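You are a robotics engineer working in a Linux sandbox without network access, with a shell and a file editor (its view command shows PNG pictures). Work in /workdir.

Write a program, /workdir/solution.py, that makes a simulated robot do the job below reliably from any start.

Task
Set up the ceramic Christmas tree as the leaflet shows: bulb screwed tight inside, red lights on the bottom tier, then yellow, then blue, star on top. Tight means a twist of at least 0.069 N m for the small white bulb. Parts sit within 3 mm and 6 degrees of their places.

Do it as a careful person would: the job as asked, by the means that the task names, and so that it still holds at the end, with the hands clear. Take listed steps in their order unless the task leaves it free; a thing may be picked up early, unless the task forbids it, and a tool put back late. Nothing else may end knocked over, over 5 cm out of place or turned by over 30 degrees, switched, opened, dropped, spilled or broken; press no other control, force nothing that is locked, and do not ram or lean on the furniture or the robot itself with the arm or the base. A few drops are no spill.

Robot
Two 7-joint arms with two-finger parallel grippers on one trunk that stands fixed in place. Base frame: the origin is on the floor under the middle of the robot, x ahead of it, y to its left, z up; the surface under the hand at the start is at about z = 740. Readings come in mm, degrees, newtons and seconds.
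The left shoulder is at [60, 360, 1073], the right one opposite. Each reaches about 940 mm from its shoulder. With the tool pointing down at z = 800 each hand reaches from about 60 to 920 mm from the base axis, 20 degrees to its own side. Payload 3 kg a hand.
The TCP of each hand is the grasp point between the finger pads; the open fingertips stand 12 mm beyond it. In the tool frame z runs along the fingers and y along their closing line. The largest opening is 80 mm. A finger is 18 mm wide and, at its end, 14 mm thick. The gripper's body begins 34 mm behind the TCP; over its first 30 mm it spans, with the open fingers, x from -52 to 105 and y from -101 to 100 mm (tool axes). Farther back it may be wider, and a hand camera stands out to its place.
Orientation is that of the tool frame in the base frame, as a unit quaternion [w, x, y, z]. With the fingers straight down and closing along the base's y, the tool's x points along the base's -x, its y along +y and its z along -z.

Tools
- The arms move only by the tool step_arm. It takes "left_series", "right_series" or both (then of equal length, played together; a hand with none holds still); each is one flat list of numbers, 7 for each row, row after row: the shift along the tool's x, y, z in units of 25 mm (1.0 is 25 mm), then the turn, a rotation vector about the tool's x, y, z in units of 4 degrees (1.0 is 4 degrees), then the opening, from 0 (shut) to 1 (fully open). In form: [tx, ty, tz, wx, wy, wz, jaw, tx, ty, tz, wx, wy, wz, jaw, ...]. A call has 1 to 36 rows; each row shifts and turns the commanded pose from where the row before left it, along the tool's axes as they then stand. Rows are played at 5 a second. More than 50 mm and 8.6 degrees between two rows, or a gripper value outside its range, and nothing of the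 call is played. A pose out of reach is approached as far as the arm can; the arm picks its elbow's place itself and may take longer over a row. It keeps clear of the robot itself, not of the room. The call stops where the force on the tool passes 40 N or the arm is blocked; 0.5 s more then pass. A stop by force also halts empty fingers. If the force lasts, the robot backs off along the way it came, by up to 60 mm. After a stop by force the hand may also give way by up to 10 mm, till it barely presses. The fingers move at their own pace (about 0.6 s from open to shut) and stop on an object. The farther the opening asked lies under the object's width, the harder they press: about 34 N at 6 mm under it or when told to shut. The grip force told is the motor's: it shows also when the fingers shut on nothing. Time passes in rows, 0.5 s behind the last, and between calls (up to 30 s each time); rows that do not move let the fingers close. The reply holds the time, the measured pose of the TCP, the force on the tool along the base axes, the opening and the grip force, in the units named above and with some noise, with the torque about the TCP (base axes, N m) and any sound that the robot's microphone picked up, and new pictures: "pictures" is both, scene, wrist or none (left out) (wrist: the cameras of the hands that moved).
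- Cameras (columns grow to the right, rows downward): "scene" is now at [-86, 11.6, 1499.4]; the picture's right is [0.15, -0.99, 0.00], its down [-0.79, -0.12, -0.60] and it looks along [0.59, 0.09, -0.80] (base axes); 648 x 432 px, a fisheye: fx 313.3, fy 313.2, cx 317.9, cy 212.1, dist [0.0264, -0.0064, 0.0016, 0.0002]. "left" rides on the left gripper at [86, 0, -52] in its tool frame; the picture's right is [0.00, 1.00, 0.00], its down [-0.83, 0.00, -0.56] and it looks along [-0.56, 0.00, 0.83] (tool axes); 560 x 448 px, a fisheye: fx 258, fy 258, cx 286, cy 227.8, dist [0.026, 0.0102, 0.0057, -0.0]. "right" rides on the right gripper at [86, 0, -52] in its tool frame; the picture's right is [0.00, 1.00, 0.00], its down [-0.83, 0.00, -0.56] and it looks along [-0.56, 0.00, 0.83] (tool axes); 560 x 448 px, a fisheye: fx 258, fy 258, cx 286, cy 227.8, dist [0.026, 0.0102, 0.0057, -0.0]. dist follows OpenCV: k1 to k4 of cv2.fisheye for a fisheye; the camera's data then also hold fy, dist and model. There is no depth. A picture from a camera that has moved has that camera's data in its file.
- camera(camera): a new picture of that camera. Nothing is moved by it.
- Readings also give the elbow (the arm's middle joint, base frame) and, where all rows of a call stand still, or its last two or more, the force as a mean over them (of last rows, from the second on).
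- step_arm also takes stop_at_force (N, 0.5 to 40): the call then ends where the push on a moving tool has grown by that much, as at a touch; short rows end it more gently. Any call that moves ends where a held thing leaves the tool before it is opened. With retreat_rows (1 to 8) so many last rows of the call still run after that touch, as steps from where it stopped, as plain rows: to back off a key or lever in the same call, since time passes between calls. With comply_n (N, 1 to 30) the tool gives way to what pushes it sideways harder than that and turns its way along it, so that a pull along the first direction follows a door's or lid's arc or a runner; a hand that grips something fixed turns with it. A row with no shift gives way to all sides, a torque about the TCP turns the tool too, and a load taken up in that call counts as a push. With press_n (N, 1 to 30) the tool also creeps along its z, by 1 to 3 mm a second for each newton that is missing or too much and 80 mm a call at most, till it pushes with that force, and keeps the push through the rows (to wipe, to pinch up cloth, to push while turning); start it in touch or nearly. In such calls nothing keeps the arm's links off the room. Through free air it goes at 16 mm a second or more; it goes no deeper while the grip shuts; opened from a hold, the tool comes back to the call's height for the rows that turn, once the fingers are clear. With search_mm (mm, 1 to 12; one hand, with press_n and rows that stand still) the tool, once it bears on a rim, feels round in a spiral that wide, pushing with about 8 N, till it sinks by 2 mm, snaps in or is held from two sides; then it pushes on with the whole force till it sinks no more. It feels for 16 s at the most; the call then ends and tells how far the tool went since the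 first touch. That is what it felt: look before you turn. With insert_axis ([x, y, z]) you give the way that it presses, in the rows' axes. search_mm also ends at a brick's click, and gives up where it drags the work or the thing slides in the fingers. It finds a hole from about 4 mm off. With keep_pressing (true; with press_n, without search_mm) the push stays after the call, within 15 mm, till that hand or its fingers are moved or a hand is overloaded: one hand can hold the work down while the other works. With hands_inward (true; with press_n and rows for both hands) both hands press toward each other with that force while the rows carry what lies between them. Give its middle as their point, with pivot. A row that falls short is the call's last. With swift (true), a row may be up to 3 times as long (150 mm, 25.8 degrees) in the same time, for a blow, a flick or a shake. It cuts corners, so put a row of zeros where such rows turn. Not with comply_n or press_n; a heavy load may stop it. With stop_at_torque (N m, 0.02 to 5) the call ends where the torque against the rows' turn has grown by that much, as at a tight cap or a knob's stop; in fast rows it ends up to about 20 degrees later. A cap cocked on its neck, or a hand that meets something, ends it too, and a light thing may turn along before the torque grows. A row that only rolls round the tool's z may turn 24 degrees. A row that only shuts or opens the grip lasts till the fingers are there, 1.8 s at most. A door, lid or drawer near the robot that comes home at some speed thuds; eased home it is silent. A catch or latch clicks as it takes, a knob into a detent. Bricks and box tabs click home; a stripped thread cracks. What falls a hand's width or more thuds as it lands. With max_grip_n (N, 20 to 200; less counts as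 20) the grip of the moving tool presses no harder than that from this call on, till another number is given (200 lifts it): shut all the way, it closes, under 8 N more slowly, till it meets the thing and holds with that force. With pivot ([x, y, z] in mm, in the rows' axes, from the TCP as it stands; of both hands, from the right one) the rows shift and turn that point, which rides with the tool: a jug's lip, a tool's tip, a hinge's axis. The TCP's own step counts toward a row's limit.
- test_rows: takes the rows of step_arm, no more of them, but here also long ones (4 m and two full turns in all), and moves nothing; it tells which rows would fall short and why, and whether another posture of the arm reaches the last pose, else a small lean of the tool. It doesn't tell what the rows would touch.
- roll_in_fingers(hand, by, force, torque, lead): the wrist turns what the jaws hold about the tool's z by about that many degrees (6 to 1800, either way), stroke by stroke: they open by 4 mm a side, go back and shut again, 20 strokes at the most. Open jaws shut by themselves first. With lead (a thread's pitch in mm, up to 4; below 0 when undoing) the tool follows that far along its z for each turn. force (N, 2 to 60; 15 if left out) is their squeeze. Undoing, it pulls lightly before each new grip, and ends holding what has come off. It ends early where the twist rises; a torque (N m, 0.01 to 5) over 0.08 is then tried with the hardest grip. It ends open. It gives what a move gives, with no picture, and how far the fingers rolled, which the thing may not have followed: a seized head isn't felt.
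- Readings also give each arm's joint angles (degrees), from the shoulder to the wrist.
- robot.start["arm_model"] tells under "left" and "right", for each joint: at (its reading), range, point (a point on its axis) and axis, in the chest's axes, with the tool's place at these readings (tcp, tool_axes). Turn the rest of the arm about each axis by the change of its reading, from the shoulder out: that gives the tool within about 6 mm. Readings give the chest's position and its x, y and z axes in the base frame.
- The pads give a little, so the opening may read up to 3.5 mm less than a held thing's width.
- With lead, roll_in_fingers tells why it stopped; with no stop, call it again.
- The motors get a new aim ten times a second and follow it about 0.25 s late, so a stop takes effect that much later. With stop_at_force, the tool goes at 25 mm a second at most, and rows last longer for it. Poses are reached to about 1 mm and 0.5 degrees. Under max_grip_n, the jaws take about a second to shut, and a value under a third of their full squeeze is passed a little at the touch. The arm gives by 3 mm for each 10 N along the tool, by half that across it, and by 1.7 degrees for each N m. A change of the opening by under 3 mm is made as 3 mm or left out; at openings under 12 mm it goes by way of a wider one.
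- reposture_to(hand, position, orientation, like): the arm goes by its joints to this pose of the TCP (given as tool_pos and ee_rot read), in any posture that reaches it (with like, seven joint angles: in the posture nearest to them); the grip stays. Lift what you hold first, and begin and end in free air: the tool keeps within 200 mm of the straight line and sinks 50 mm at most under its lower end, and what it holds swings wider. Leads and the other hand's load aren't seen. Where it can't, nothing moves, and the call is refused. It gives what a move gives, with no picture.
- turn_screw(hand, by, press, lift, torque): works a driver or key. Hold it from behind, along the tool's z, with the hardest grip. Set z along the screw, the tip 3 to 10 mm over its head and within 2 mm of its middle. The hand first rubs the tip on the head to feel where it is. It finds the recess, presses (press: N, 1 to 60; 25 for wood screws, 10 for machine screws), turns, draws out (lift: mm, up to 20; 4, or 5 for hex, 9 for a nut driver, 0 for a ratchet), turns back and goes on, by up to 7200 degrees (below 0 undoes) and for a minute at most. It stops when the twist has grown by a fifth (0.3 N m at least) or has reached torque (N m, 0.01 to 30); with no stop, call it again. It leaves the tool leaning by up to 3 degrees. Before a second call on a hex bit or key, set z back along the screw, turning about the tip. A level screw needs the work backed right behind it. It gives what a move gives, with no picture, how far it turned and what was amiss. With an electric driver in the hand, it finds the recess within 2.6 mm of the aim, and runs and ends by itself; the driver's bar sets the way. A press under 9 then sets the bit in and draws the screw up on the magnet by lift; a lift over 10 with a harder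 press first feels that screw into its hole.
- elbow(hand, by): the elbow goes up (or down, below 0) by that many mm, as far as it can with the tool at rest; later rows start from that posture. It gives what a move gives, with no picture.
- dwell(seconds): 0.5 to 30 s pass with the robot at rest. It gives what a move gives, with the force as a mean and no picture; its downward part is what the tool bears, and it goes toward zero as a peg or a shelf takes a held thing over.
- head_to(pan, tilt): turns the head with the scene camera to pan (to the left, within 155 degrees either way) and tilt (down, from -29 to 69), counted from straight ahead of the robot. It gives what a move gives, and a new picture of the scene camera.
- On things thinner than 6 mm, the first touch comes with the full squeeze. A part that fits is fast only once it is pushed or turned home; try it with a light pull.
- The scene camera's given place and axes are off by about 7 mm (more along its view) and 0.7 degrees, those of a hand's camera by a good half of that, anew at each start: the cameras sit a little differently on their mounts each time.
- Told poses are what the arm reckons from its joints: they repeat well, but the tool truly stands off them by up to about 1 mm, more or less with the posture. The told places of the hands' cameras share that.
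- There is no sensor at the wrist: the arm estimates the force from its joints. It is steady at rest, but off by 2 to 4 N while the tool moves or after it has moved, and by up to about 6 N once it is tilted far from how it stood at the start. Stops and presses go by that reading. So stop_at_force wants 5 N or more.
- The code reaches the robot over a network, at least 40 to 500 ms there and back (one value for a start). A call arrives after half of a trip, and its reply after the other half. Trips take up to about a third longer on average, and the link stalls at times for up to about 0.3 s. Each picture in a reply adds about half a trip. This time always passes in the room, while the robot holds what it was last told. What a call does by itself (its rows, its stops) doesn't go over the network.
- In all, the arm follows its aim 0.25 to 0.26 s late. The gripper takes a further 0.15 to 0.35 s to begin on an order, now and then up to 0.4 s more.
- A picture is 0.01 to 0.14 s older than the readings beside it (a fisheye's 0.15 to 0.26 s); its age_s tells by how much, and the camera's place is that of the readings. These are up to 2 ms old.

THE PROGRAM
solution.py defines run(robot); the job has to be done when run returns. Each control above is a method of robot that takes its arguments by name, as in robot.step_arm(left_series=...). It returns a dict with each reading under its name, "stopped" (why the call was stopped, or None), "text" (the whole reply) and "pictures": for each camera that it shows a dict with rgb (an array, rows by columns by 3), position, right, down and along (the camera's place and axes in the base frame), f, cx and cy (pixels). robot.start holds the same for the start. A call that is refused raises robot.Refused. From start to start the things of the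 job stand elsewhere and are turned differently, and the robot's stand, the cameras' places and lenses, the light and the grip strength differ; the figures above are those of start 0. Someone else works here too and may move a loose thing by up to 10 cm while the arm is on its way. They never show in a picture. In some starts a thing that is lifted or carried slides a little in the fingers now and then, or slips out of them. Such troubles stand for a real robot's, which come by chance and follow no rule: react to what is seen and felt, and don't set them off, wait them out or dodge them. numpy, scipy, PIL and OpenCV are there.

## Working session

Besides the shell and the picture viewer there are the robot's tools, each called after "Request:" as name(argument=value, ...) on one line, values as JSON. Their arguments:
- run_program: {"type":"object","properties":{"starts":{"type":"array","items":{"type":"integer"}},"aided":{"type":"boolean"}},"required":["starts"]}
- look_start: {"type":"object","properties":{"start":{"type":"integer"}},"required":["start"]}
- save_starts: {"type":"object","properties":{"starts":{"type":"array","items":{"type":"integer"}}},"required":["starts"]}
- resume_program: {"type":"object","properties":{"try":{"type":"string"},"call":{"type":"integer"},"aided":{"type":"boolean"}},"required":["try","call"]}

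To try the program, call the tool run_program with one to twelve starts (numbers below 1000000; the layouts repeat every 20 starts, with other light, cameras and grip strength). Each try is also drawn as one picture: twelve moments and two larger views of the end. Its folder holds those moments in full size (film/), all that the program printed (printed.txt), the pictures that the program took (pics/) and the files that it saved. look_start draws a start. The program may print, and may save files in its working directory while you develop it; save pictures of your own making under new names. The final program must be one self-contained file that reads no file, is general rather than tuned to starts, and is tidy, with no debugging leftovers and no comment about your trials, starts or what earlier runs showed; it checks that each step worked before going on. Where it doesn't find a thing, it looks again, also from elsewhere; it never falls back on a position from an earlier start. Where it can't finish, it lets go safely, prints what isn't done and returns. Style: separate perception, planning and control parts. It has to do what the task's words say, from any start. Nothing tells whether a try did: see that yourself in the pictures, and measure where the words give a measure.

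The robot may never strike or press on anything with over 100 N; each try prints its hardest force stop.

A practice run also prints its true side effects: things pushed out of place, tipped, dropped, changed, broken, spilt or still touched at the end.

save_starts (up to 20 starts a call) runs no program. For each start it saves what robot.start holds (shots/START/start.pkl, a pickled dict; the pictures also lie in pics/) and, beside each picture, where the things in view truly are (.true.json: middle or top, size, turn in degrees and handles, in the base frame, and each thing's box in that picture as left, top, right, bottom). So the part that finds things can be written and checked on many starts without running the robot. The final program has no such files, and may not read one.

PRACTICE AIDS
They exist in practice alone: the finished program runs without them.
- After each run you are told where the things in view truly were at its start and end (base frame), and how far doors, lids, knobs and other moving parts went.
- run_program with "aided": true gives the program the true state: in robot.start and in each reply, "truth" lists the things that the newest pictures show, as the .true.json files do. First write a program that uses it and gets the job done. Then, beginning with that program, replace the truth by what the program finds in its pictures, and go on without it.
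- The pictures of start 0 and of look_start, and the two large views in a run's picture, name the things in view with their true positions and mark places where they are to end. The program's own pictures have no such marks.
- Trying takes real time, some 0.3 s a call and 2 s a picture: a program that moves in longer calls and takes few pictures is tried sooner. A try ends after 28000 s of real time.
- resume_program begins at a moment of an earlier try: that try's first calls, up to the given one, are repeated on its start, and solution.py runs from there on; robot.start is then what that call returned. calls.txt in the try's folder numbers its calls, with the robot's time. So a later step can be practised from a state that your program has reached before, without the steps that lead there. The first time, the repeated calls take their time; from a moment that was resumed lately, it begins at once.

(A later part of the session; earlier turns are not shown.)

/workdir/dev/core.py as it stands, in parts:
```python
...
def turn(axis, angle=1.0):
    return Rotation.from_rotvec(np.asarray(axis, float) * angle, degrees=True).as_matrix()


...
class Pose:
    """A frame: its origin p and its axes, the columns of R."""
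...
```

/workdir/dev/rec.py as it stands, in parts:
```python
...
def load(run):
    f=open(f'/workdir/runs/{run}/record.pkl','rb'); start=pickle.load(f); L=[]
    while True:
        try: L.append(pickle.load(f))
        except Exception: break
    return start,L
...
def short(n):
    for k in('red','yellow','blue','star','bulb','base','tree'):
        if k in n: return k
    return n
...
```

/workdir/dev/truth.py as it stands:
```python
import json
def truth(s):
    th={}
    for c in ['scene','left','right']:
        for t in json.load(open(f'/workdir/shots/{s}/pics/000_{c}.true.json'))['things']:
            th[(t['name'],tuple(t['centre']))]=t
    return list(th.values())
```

View /workdir/dev/a.png

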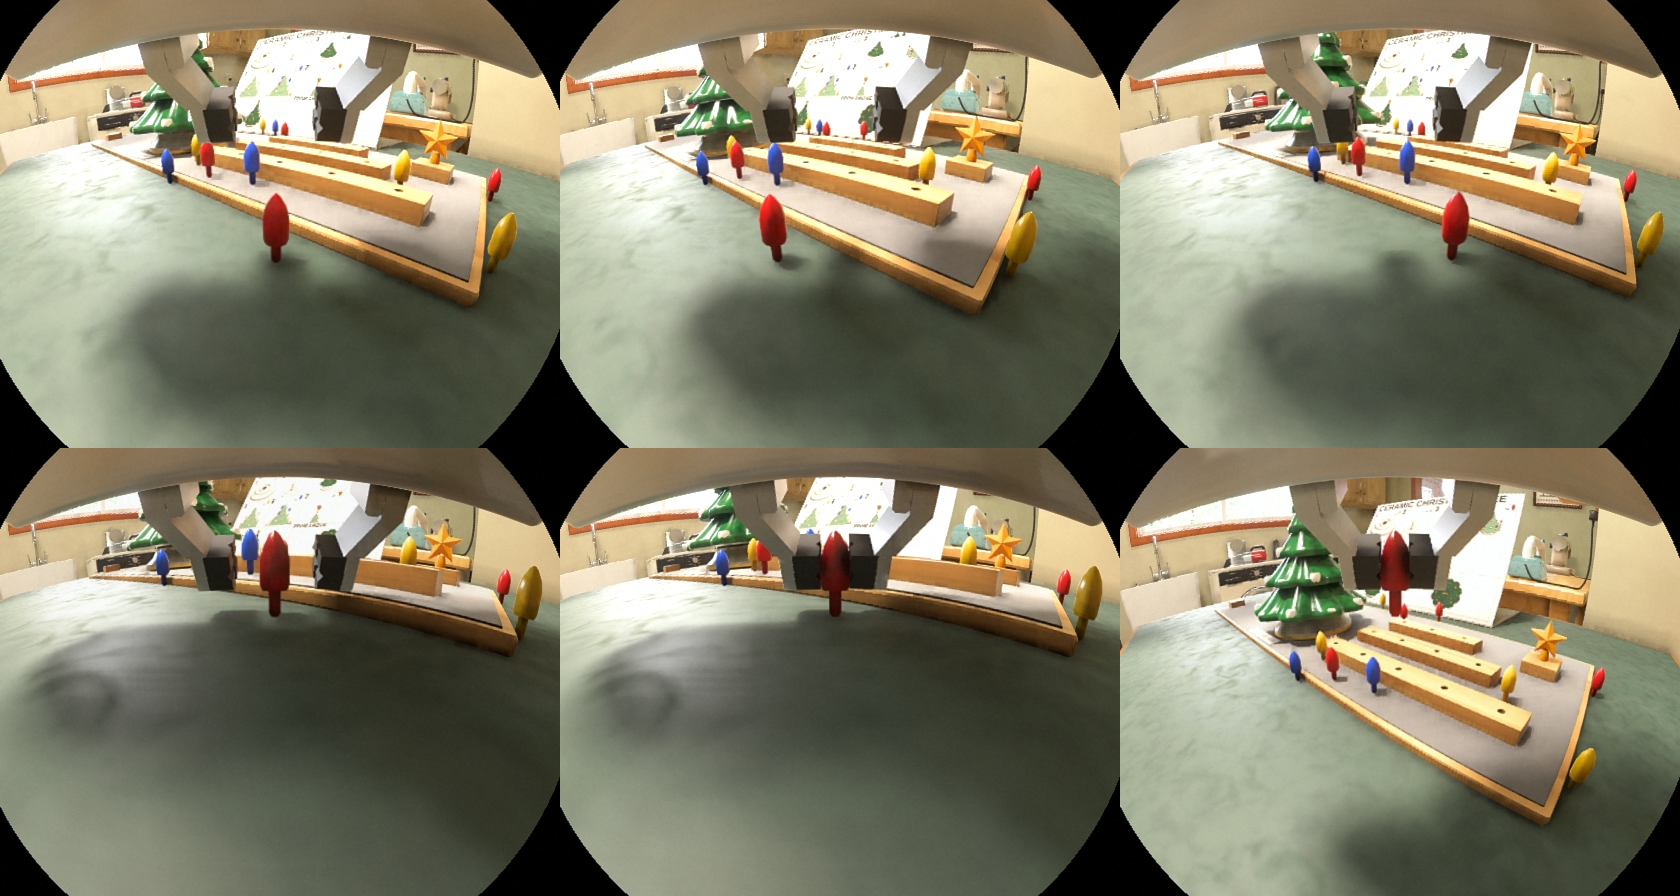

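```bash
cd /workdir; python3 - <<'E'
import cv2,numpy as np,glob
F=sorted(glob.glob('/workdir/runs/010_start0/pics/*right.png'))[6:]+['/workdir/runs/011_start0/pics/144_right.png']
I=[cv2.resize(cv2.imread(f)[::-1,::-1][40:340,140:420],None,fx=2,fy=2,interpolation=cv2.INTER_CUBIC) for f in F]
cv2.imwrite('/workdir/dev/a.png',np.vstack([np.hstack(I[:3]),np.hstack(I[3:6])]))
E
```

```text
(no output)
```

View /workdir/dev/a.png

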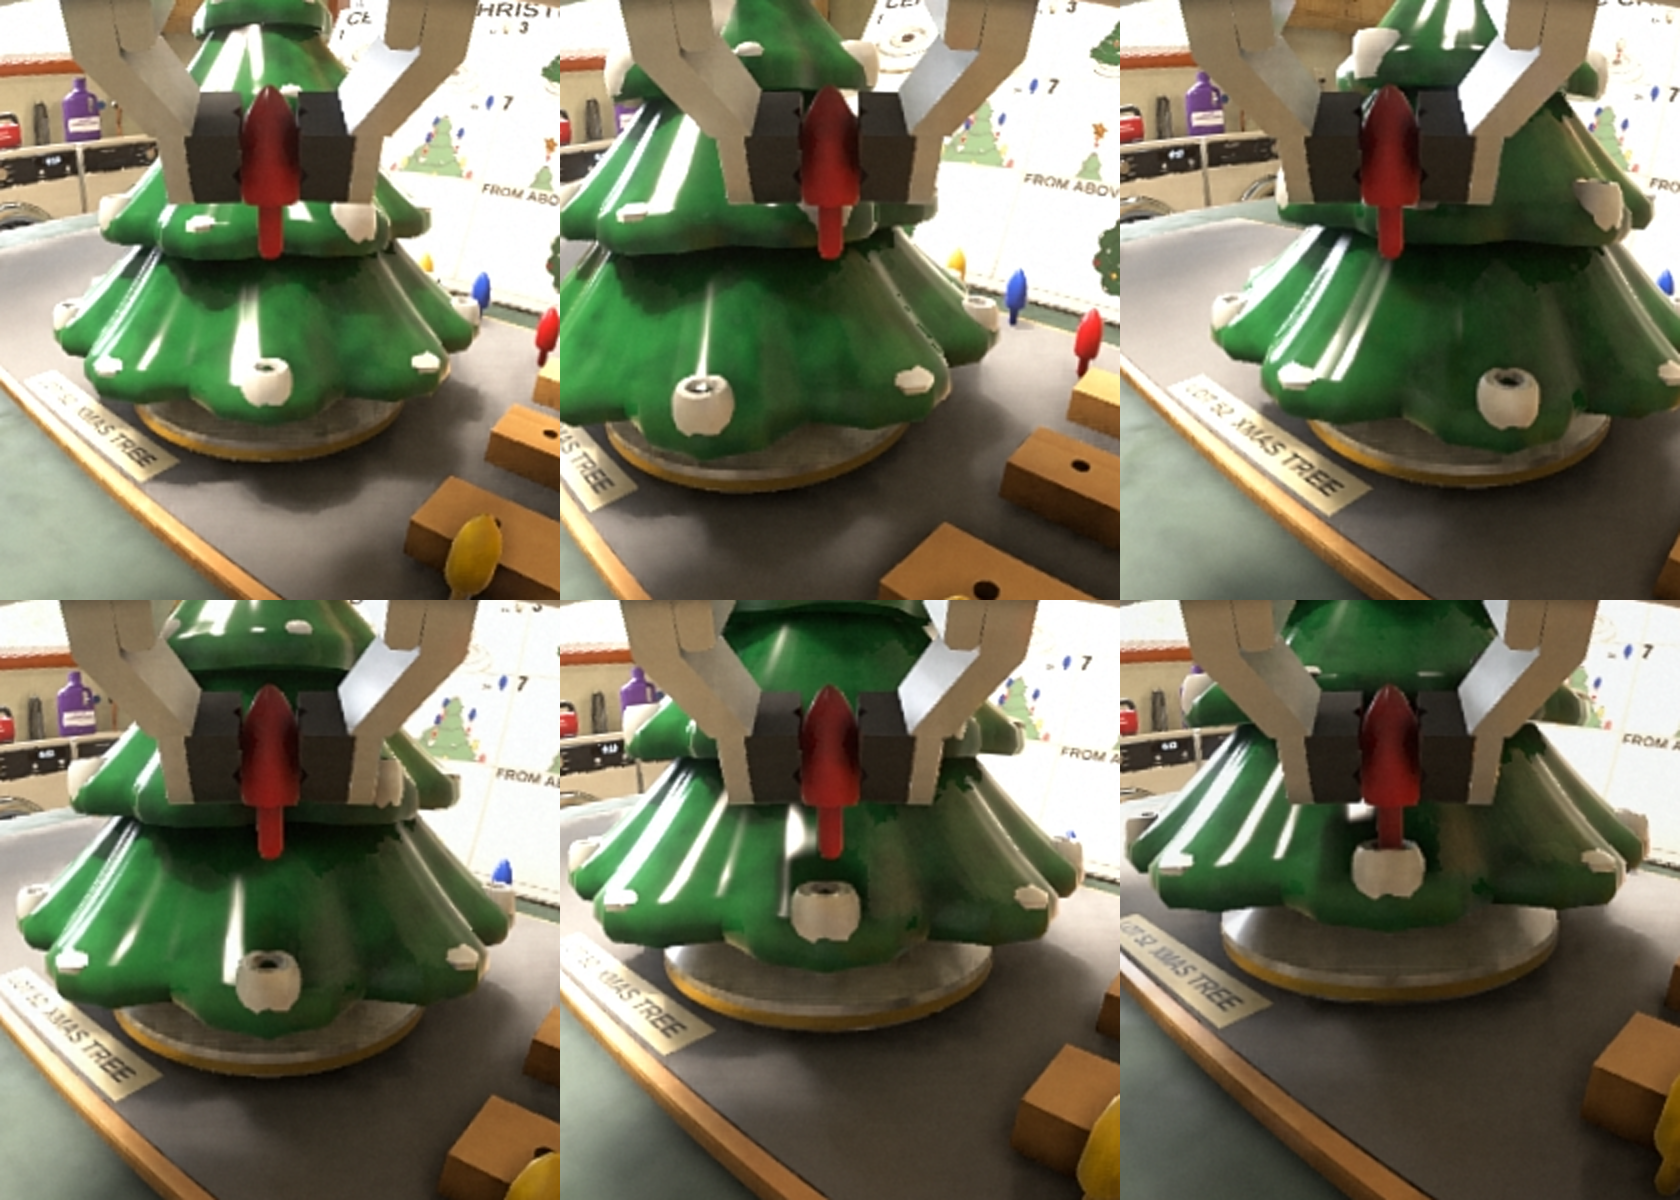

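```bash
cd /workdir; for r in 003 004 005 006 007; do echo $r $(ls runs/${r}_start0/pics | grep png | tr '\n' ' '); done; python3 - <<'E'
import cv2,numpy as np,glob
F=sorted(glob.glob('/workdir/runs/004_start0/pics/*left.png'))[:8]
I=[cv2.imread(f)[::-1,::-1][0:380,60:500] for f in F]
while len(I)<8: I.append(I[0]*0)
cv2.imwrite('/workdir/dev/a.png',np.vstack([np.hstack(I[:4]),np.hstack(I[4:8])]))
E
```

```text
003 000_left.png 000_right.png 000_scene.png 004_right.png 006_right.png 008_right.png 011_right.png 013_right.png 017_right.png 019_right.png 023_right.png 025_right.png 029_left.png 031_left.png 037_left.png
004 000_left.png 000_right.png 000_scene.png 006_left.png 008_left.png 010_left.png 013_left.png 015_left.png 019_left.png 021_left.png 023_left.png 026_left.png 028_left.png 032_left.png 034_left.png 036_left.png 039_left.png 041_left.png 045_left.png 047_left.png 050_left.png 052_left.png 054_left.png 058_left.png 060_left.png 064_left.png 066_left.png 073_right.png 075_right.png 078_right.png 080_right.png 082_scene.png
005 000_left.png 000_right.png 000_scene.png 005_left.png 009_left.png 011_left.png
006 018_right.png 022_right.png 025_right.png 029_right.png 041_right.png 045_right.png 046_left.png 047_scene.png
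007 048_scene.png 050_right.png 051_left.png 054_right.png 056_right.png 061_right.png 063_right.png 066_right.png 069_right.png 072_right.png
```

View /workdir/dev/a.png

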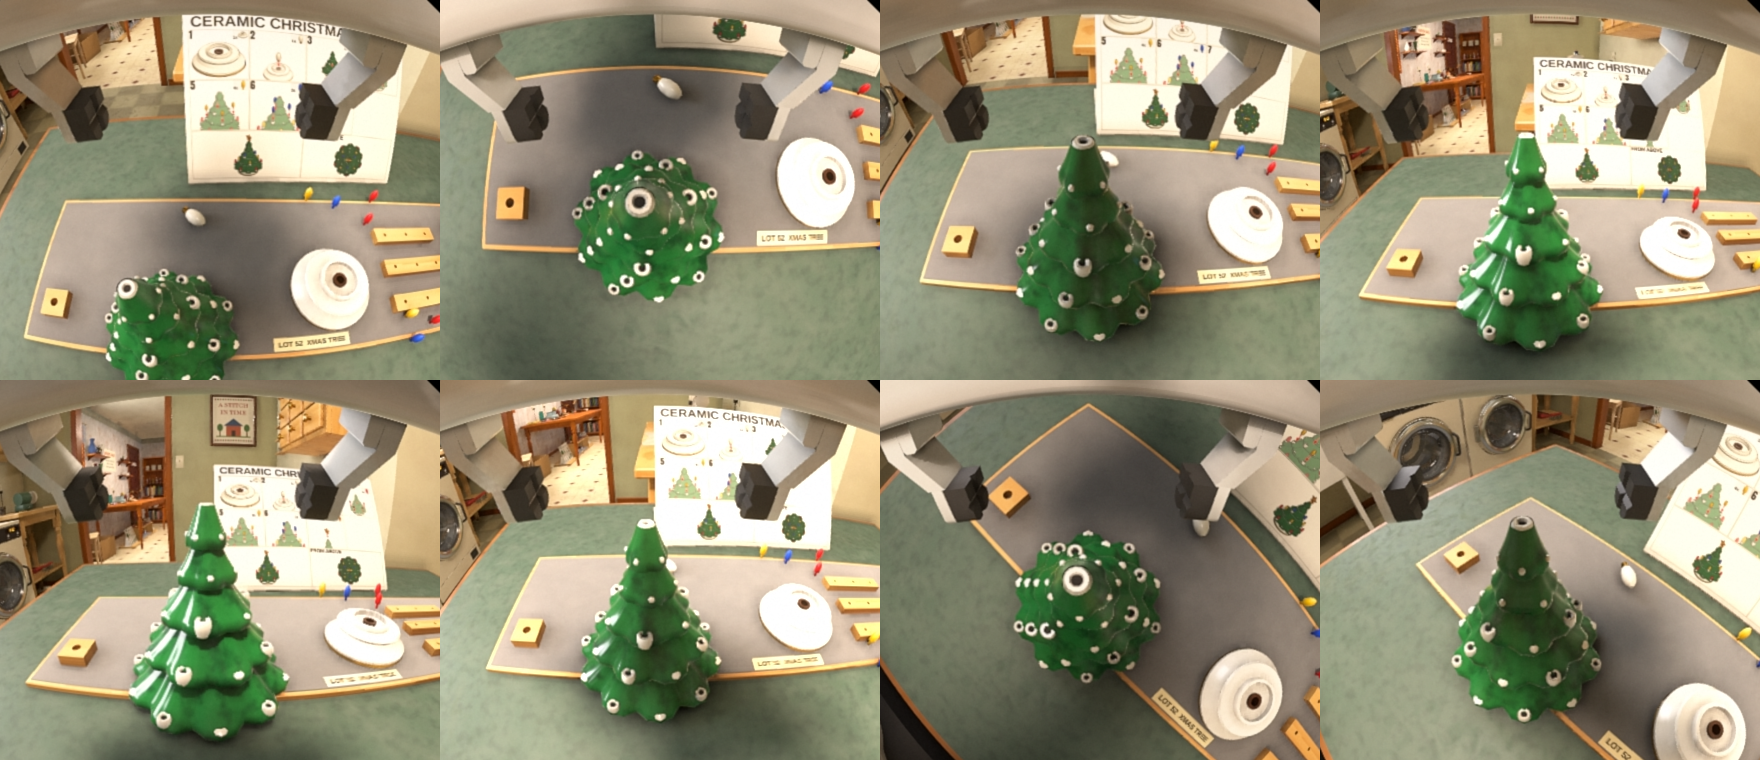

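```bash
cd /workdir; python3 - <<'E'
import cv2,numpy as np,glob
F=['runs/005_start0/pics/005_left.png','runs/005_start0/pics/009_left.png']+sorted(glob.glob('runs/006_start0/pics/*right.png'))
I=[cv2.resize(cv2.imread(f)[::-1,::-1][20:320,130:430],None,fx=1.4,fy=1.4,interpolation=cv2.INTER_CUBIC) for f in F]
while len(I)<8: I.append(I[0]*0)
cv2.imwrite('/workdir/dev/a.png',np.vstack([np.hstack(I[:4]),np.hstack(I[4:8])]))
E
cat runs/006_start0/solution.py | tail -60 | cut -c1-220
```

```text
        s.r=robot; s.st=dict(robot.start); s.jaw={h:robot.start[h+'_grip_width']/80 for h in('left','right')}; s.shots=[]
    def up(s,rep):
        s.st.update(rep); return rep
    def pose(s,h): return np.array(s.st[h+'_tool_pos'],float),qR(s.st[h+'_ee_rot'])
    def rows(s,h,p,R,jaw=None,step=40,ang=8,p0=None,R0=None):
        if p0 is None: p0,R0=s.pose(h)
        if jaw is not None: s.jaw[h]=jaw
        rv=Rot.from_matrix(R0.T@R).as_rotvec()
        n=max(1,int(np.ceil(max(np.linalg.norm(p-p0)/step,np.degrees(np.linalg.norm(rv))/ang))))
        out=[];Rc=R0
        for i in range(n):
            out.append(list(Rc.T@(p-p0)/n/25)+list(np.degrees(rv)/n/4)+[min(1,max(0,s.jaw[h]))])
            Rc=Rc@Rot.from_rotvec(rv/n).as_matrix()
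        return out
    def play(s,h,rows,**k):
        for i in range(0,len(rows),36):
            rep=s.up(s.r.step_arm(**{h+'_series':[float(x) for r in rows[i:i+36] for x in r]},**k))
            if rep['stopped']: print('STOP',rep['stopped']); break
        return rep
    def move(s,h,p,R=None,jaw=None,step=40,ang=8,**k):
        if R is None: R=s.pose(h)[1]
        p=np.array(p,float)
        rep=s.play(h,s.rows(h,p,R,jaw,step,ang),**k)
        p1,R1=s.pose(h)
        print('move',h,np.round(p,1),'err',np.round(p1-p,1),round(np.degrees(Rot.from_matrix(R.T@R1).magnitude()),2),'F',rep[h+'_contact_force'],'w',rep[h+'_grip_width'],'t',rep['time'],'j',rep[h+'_joint angles'])
        return rep
    def grip(s,h,jaw,**k):
        s.jaw[h]=jaw
        return s.play(h,[[0]*6+[jaw]],**k)
    def shot(s,c,tag=''):
        rep=s.up(s.r.camera(camera=c)); p=dict(rep['pictures'][c]); p['tag']=tag; p['cam']=c
        p['state']={k:v for k,v in s.st.items() if k not in('pictures','text','arm_model')}
        s.shots.append(p); pickle.dump(s.shots,open('shots.pkl','wb')); return p
    def truth(s,name,src=None):
        return [t for t in (src or s.st)['truth'] if name in t['name']]
    def view(s,h,target,dist,az,el,**k):
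        """camera looks at target, heading az, depression el"""
        R=Rz(az)@Ry(el-56)@DOWN
        al=R@np.array([-0.56,0,0.83]); al/=np.linalg.norm(al)
        p=np.array(target)-al*dist-R@CAMP
        s.move(h,p,R,**k)
        return s.shot(h)
def say(b,h,rep): print('   ',[l for l in rep['text'].split('\n') if not any(k in l for k in('chest','joint','elbow','head pan','left_' if h=='right' else 'right_'))])
def via(b,h,p,azs,**k):
    for R in azs: b.move(h,p,R,**k)
def run(robot):
    b=B(robot); b.jaw['left']=0
    b.move('right',[380,-300,900],DOWN)
    for j in (1,0.5,0.2,0):
        b.grip('right',j); robot.dwell(seconds=0.5); b.shot('right','jaw')
    b.grip('right',1)
    via(b,'left',[520,100,1050],[Rz(-30)@DOWN,Rz(-110)@DOWN,Rz(-180)@Ry(20)@DOWN])
    b.move('left',[552,50,1050],Rz(-200)@Ry(70)@DOWN)
    b.move('left',[552,-7,980])
    b.move('right',[480,-250,1000],Rz(70)@DOWN)
    b.view('right',[552,-7,960],270,70,25)
    b.move('left',[552,-7,860],stop_at_force=8)
    b.view('right',[552,-7,830],270,70,25)
    b.shot('left'); b.shot('scene')
    print(b.truth('bulb'))
```

View /workdir/dev/a.png

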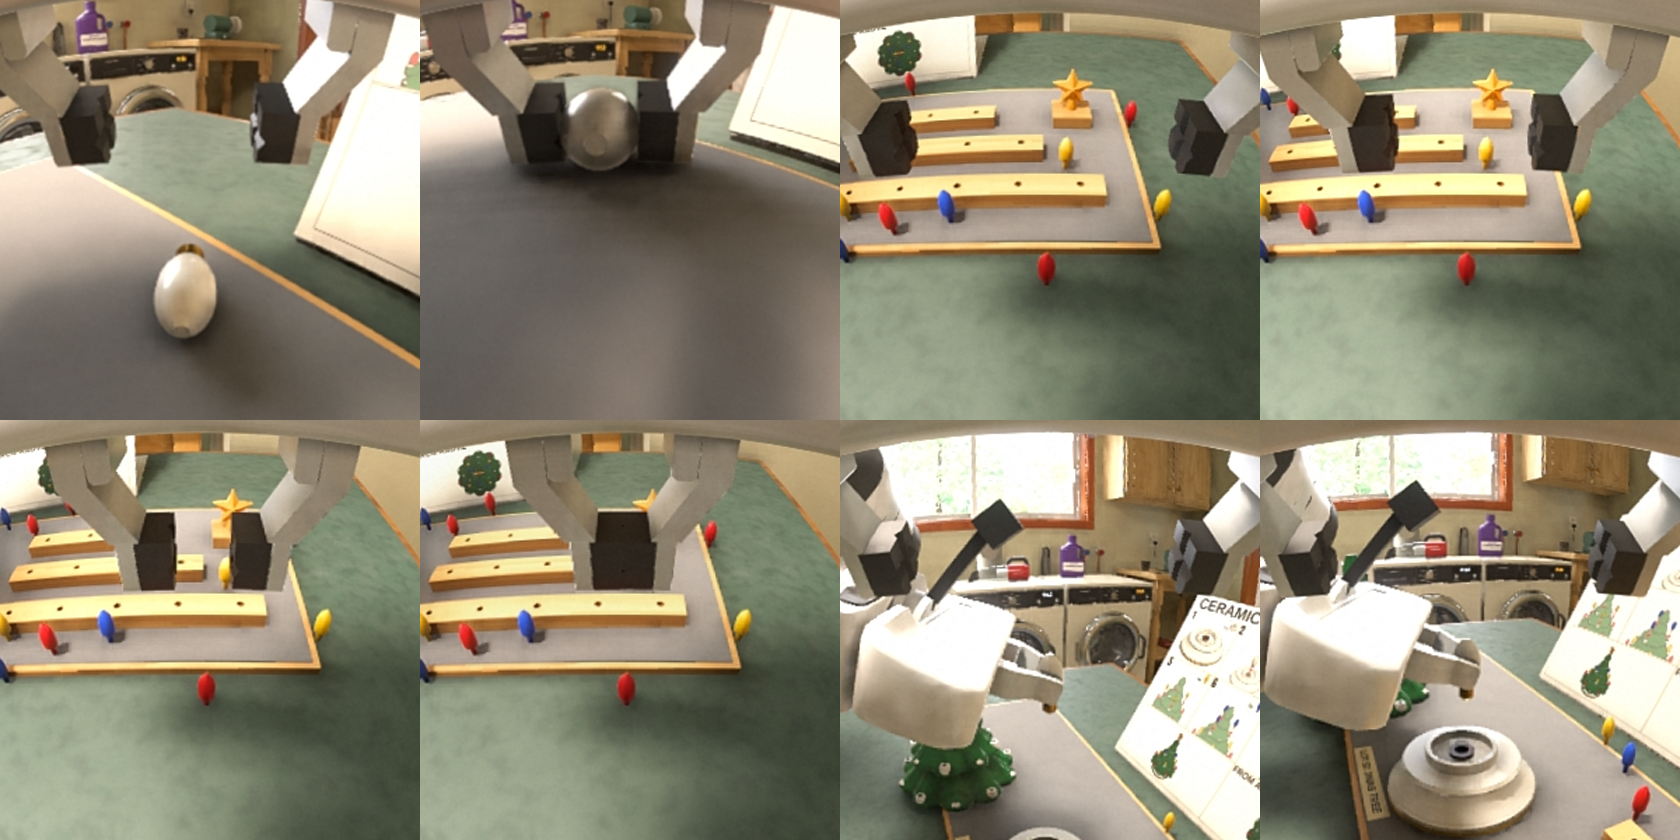

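```bash
cd /workdir/dev; python3 - <<'E'
from rec import *; import core as C
for s in range(20):
    T=truth(s); g=lambda n:[t for t in T if short(t['name'])==n][0]
    star=g('star'); tray=C.Pose((*star['centre'][:2],752),C.turn(C.Z,star['yaw']+90))@C.Pose((-50,360,-3))
    b,t,u=g('base'),g('tree'),g('bulb')
    odd=[(short(p['name']),p['centre'],p['tilt']) for p in T if 'peg' in p['name'] and p['tilt']>3]
    print(s,len(T),'tray',tray.p[:2].round(),star['yaw']+90,'base',b['centre'],b['tilt'],'tree',t['centre'],t['tilt'],'bulb',u['centre'],u['tilt'],odd)
cal=pickle.load(open('cal2.pkl','rb'))
print([ (k[0][-2:],round(v[1][13:,2].mean(),1)) for k,v in cal.items()])
E
```

```text
0 16 tray [590.  30.] 0.0 base [552.0, -7.0, 770.0] 0 tree [494.0, 219.0, 842.0] 0 bulb [675.0, 197.0, 759.0] 90 []
1 16 tray [590. 180.] 0.0 base [591.0, 110.0, 770.0] 0 tree [519.0, 379.0, 842.0] 0 bulb [591.0, 516.0, 759.0] 90 [('red', [462.0, 4.0, 755.0], 90)]
2 16 tray [679. 211.] -1.0 base [659.0, 211.0, 770.0] 0 tree [596.0, 429.0, 842.0] 0 bulb [742.0, 558.0, 759.0] 90 [('red', [796.0, -181.0, 755.0], 90)]
3 16 tray [581.  89.] -1.0 base [641.0, 107.0, 770.0] 0 tree [501.0, 330.0, 842.0] 0 bulb [648.0, 273.0, 759.0] 90 [('red', [725.0, -184.0, 746.0], 90)]
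4 16 tray [635.   5.] 2.0 base [618.0, 5.0, 770.0] 0 tree [666.0, 292.0, 842.0] 0 bulb [628.0, 97.0, 759.0] 90 []
5 16 tray [640. 130.] 0.0 base [546.0, 119.0, 770.0] 0 tree [693.0, 351.0, 842.0] 0 bulb [634.0, 491.0, 759.0] 90 [('yellow', [710.0, -373.0, 746.0], 90)]
6 16 tray [593.  76.] 2.0 base [458.0, 112.0, 770.0] 8 tree [645.0, 201.0, 842.0] 0 bulb [560.0, 488.0, 759.0] 90 []
7 16 tray [569.  98.] 5.0 base [517.0, 122.0, 770.0] 0 tree [567.0, 358.0, 842.0] 0 bulb [452.0, 241.0, 759.0] 90 []
8 16 tray [587.  40.] 0.0 base [627.0, 66.0, 770.0] 0 tree [587.0, 239.0, 842.0] 0 bulb [601.0, 397.0, 759.0] 90 [('yellow', [432.0, 92.0, 746.0], 90)]
9 16 tray [639. 167.] -1.0 base [724.0, 129.0, 770.0] 0 tree [666.0, 365.0, 842.0] 0 bulb [474.0, 391.0, 750.0] 88 [('red', [454.0, 199.0, 746.0], 90)]
10 16 tray [640.  80.] 0.0 base [692.0, 49.0, 770.0] 0 tree [679.0, 266.0, 842.0] 0 bulb [463.0, 299.0, 750.0] 88 [('yellow', [595.0, -117.0, 755.0], 90)]
11 16 tray [590. -20.] 0.0 base [494.0, -32.0, 770.0] 0 tree [480.0, 181.0, 842.0] 0 bulb [563.0, 385.0, 759.0] 90 [('blue', [744.0, -124.0, 746.0], 90)]
12 16 tray [640. 130.] 0.0 base [707.0, 257.0, 770.0] 0 tree [698.0, 480.0, 842.0] 0 bulb [546.0, 385.0, 759.0] 90 [('yellow', [756.0, 43.0, 755.0], 90)]
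13 16 tray [590.  30.] 0.0 base [629.0, -27.0, 770.0] 0 tree [587.0, 282.0, 842.0] 0 bulb [593.0, 484.0, 750.0] 90 [('red', [545.0, -238.0, 755.0], 90)]
14 16 tray [597. -15.] -1.0 base [581.0, -15.0, 770.0] 0 tree [597.0, 178.0, 842.0] 0 bulb [528.0, 396.0, 759.0] 90 [('blue', [550.0, -220.0, 755.0], 90)]
15 16 tray [590.  95.] 0.0 base [625.0, 86.0, 770.0] 0 tree [632.0, 301.0, 842.0] 0 bulb [403.0, 259.0, 750.0] 88 [('yellow', [756.0, -244.0, 746.0], 90)]
16 16 tray [645. 181.] 1.0 base [717.0, 180.0, 770.0] 0 tree [600.0, 390.0, 842.0] 0 bulb [676.0, 556.0, 759.0] 90 [('red', [652.0, -136.0, 768.0], 7)]
17 16 tray [596. -13.] 1.0 base [506.0, -14.0, 770.0] 0 tree [598.0, 202.0, 842.0] 0 bulb [561.0, 362.0, 759.0] 90 [('red', [427.0, -302.0, 746.0], 90), ('blue', [741.0, -80.0, 747.0], 102)]
18 16 tray [590.  60.] 0.0 base [578.0, 52.0, 770.0] 0 tree [565.0, 290.0, 842.0] 0 bulb [561.0, 448.0, 759.0] 90 [('red', [791.0, -207.0, 746.0], 90)]
19 16 tray [601.  82.] -1.0 base [509.0, 28.0, 770.0] 0 tree [641.0, 302.0, 842.0] 0 bulb [487.0, 217.0, 759.0] 90 []
[('20', np.float64(764.7)), ('20', np.float64(761.4)), ('21', np.float64(762.0)), ('21', np.float64(766.6)), ('22', np.float64(762.7)), ('22', np.float64(761.9)), ('23', np.float64(762.2)), ('23', np.float64(762.4)), ('26', np.float64(762.2)), ('26', np.float64(760.7)), ('30', np.float64(761.1)), ('30', np.float64(762.4)), ('31', np.float64(762.3)), ('31', np.float64(763.3)), ('32', np.float64(763.1)), ('32', np.float64(761.4)), ('33', np.float64(762.0)), ('33', np.float64(764.5)), ('34', np.float64(761.5)), ('34', np.float64(764.4)), ('36', np.float64(762.4)), ('36', np.float64(765.5)), ('37', np.float64(762.7)), ('37', np.float64(764.6))]
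```

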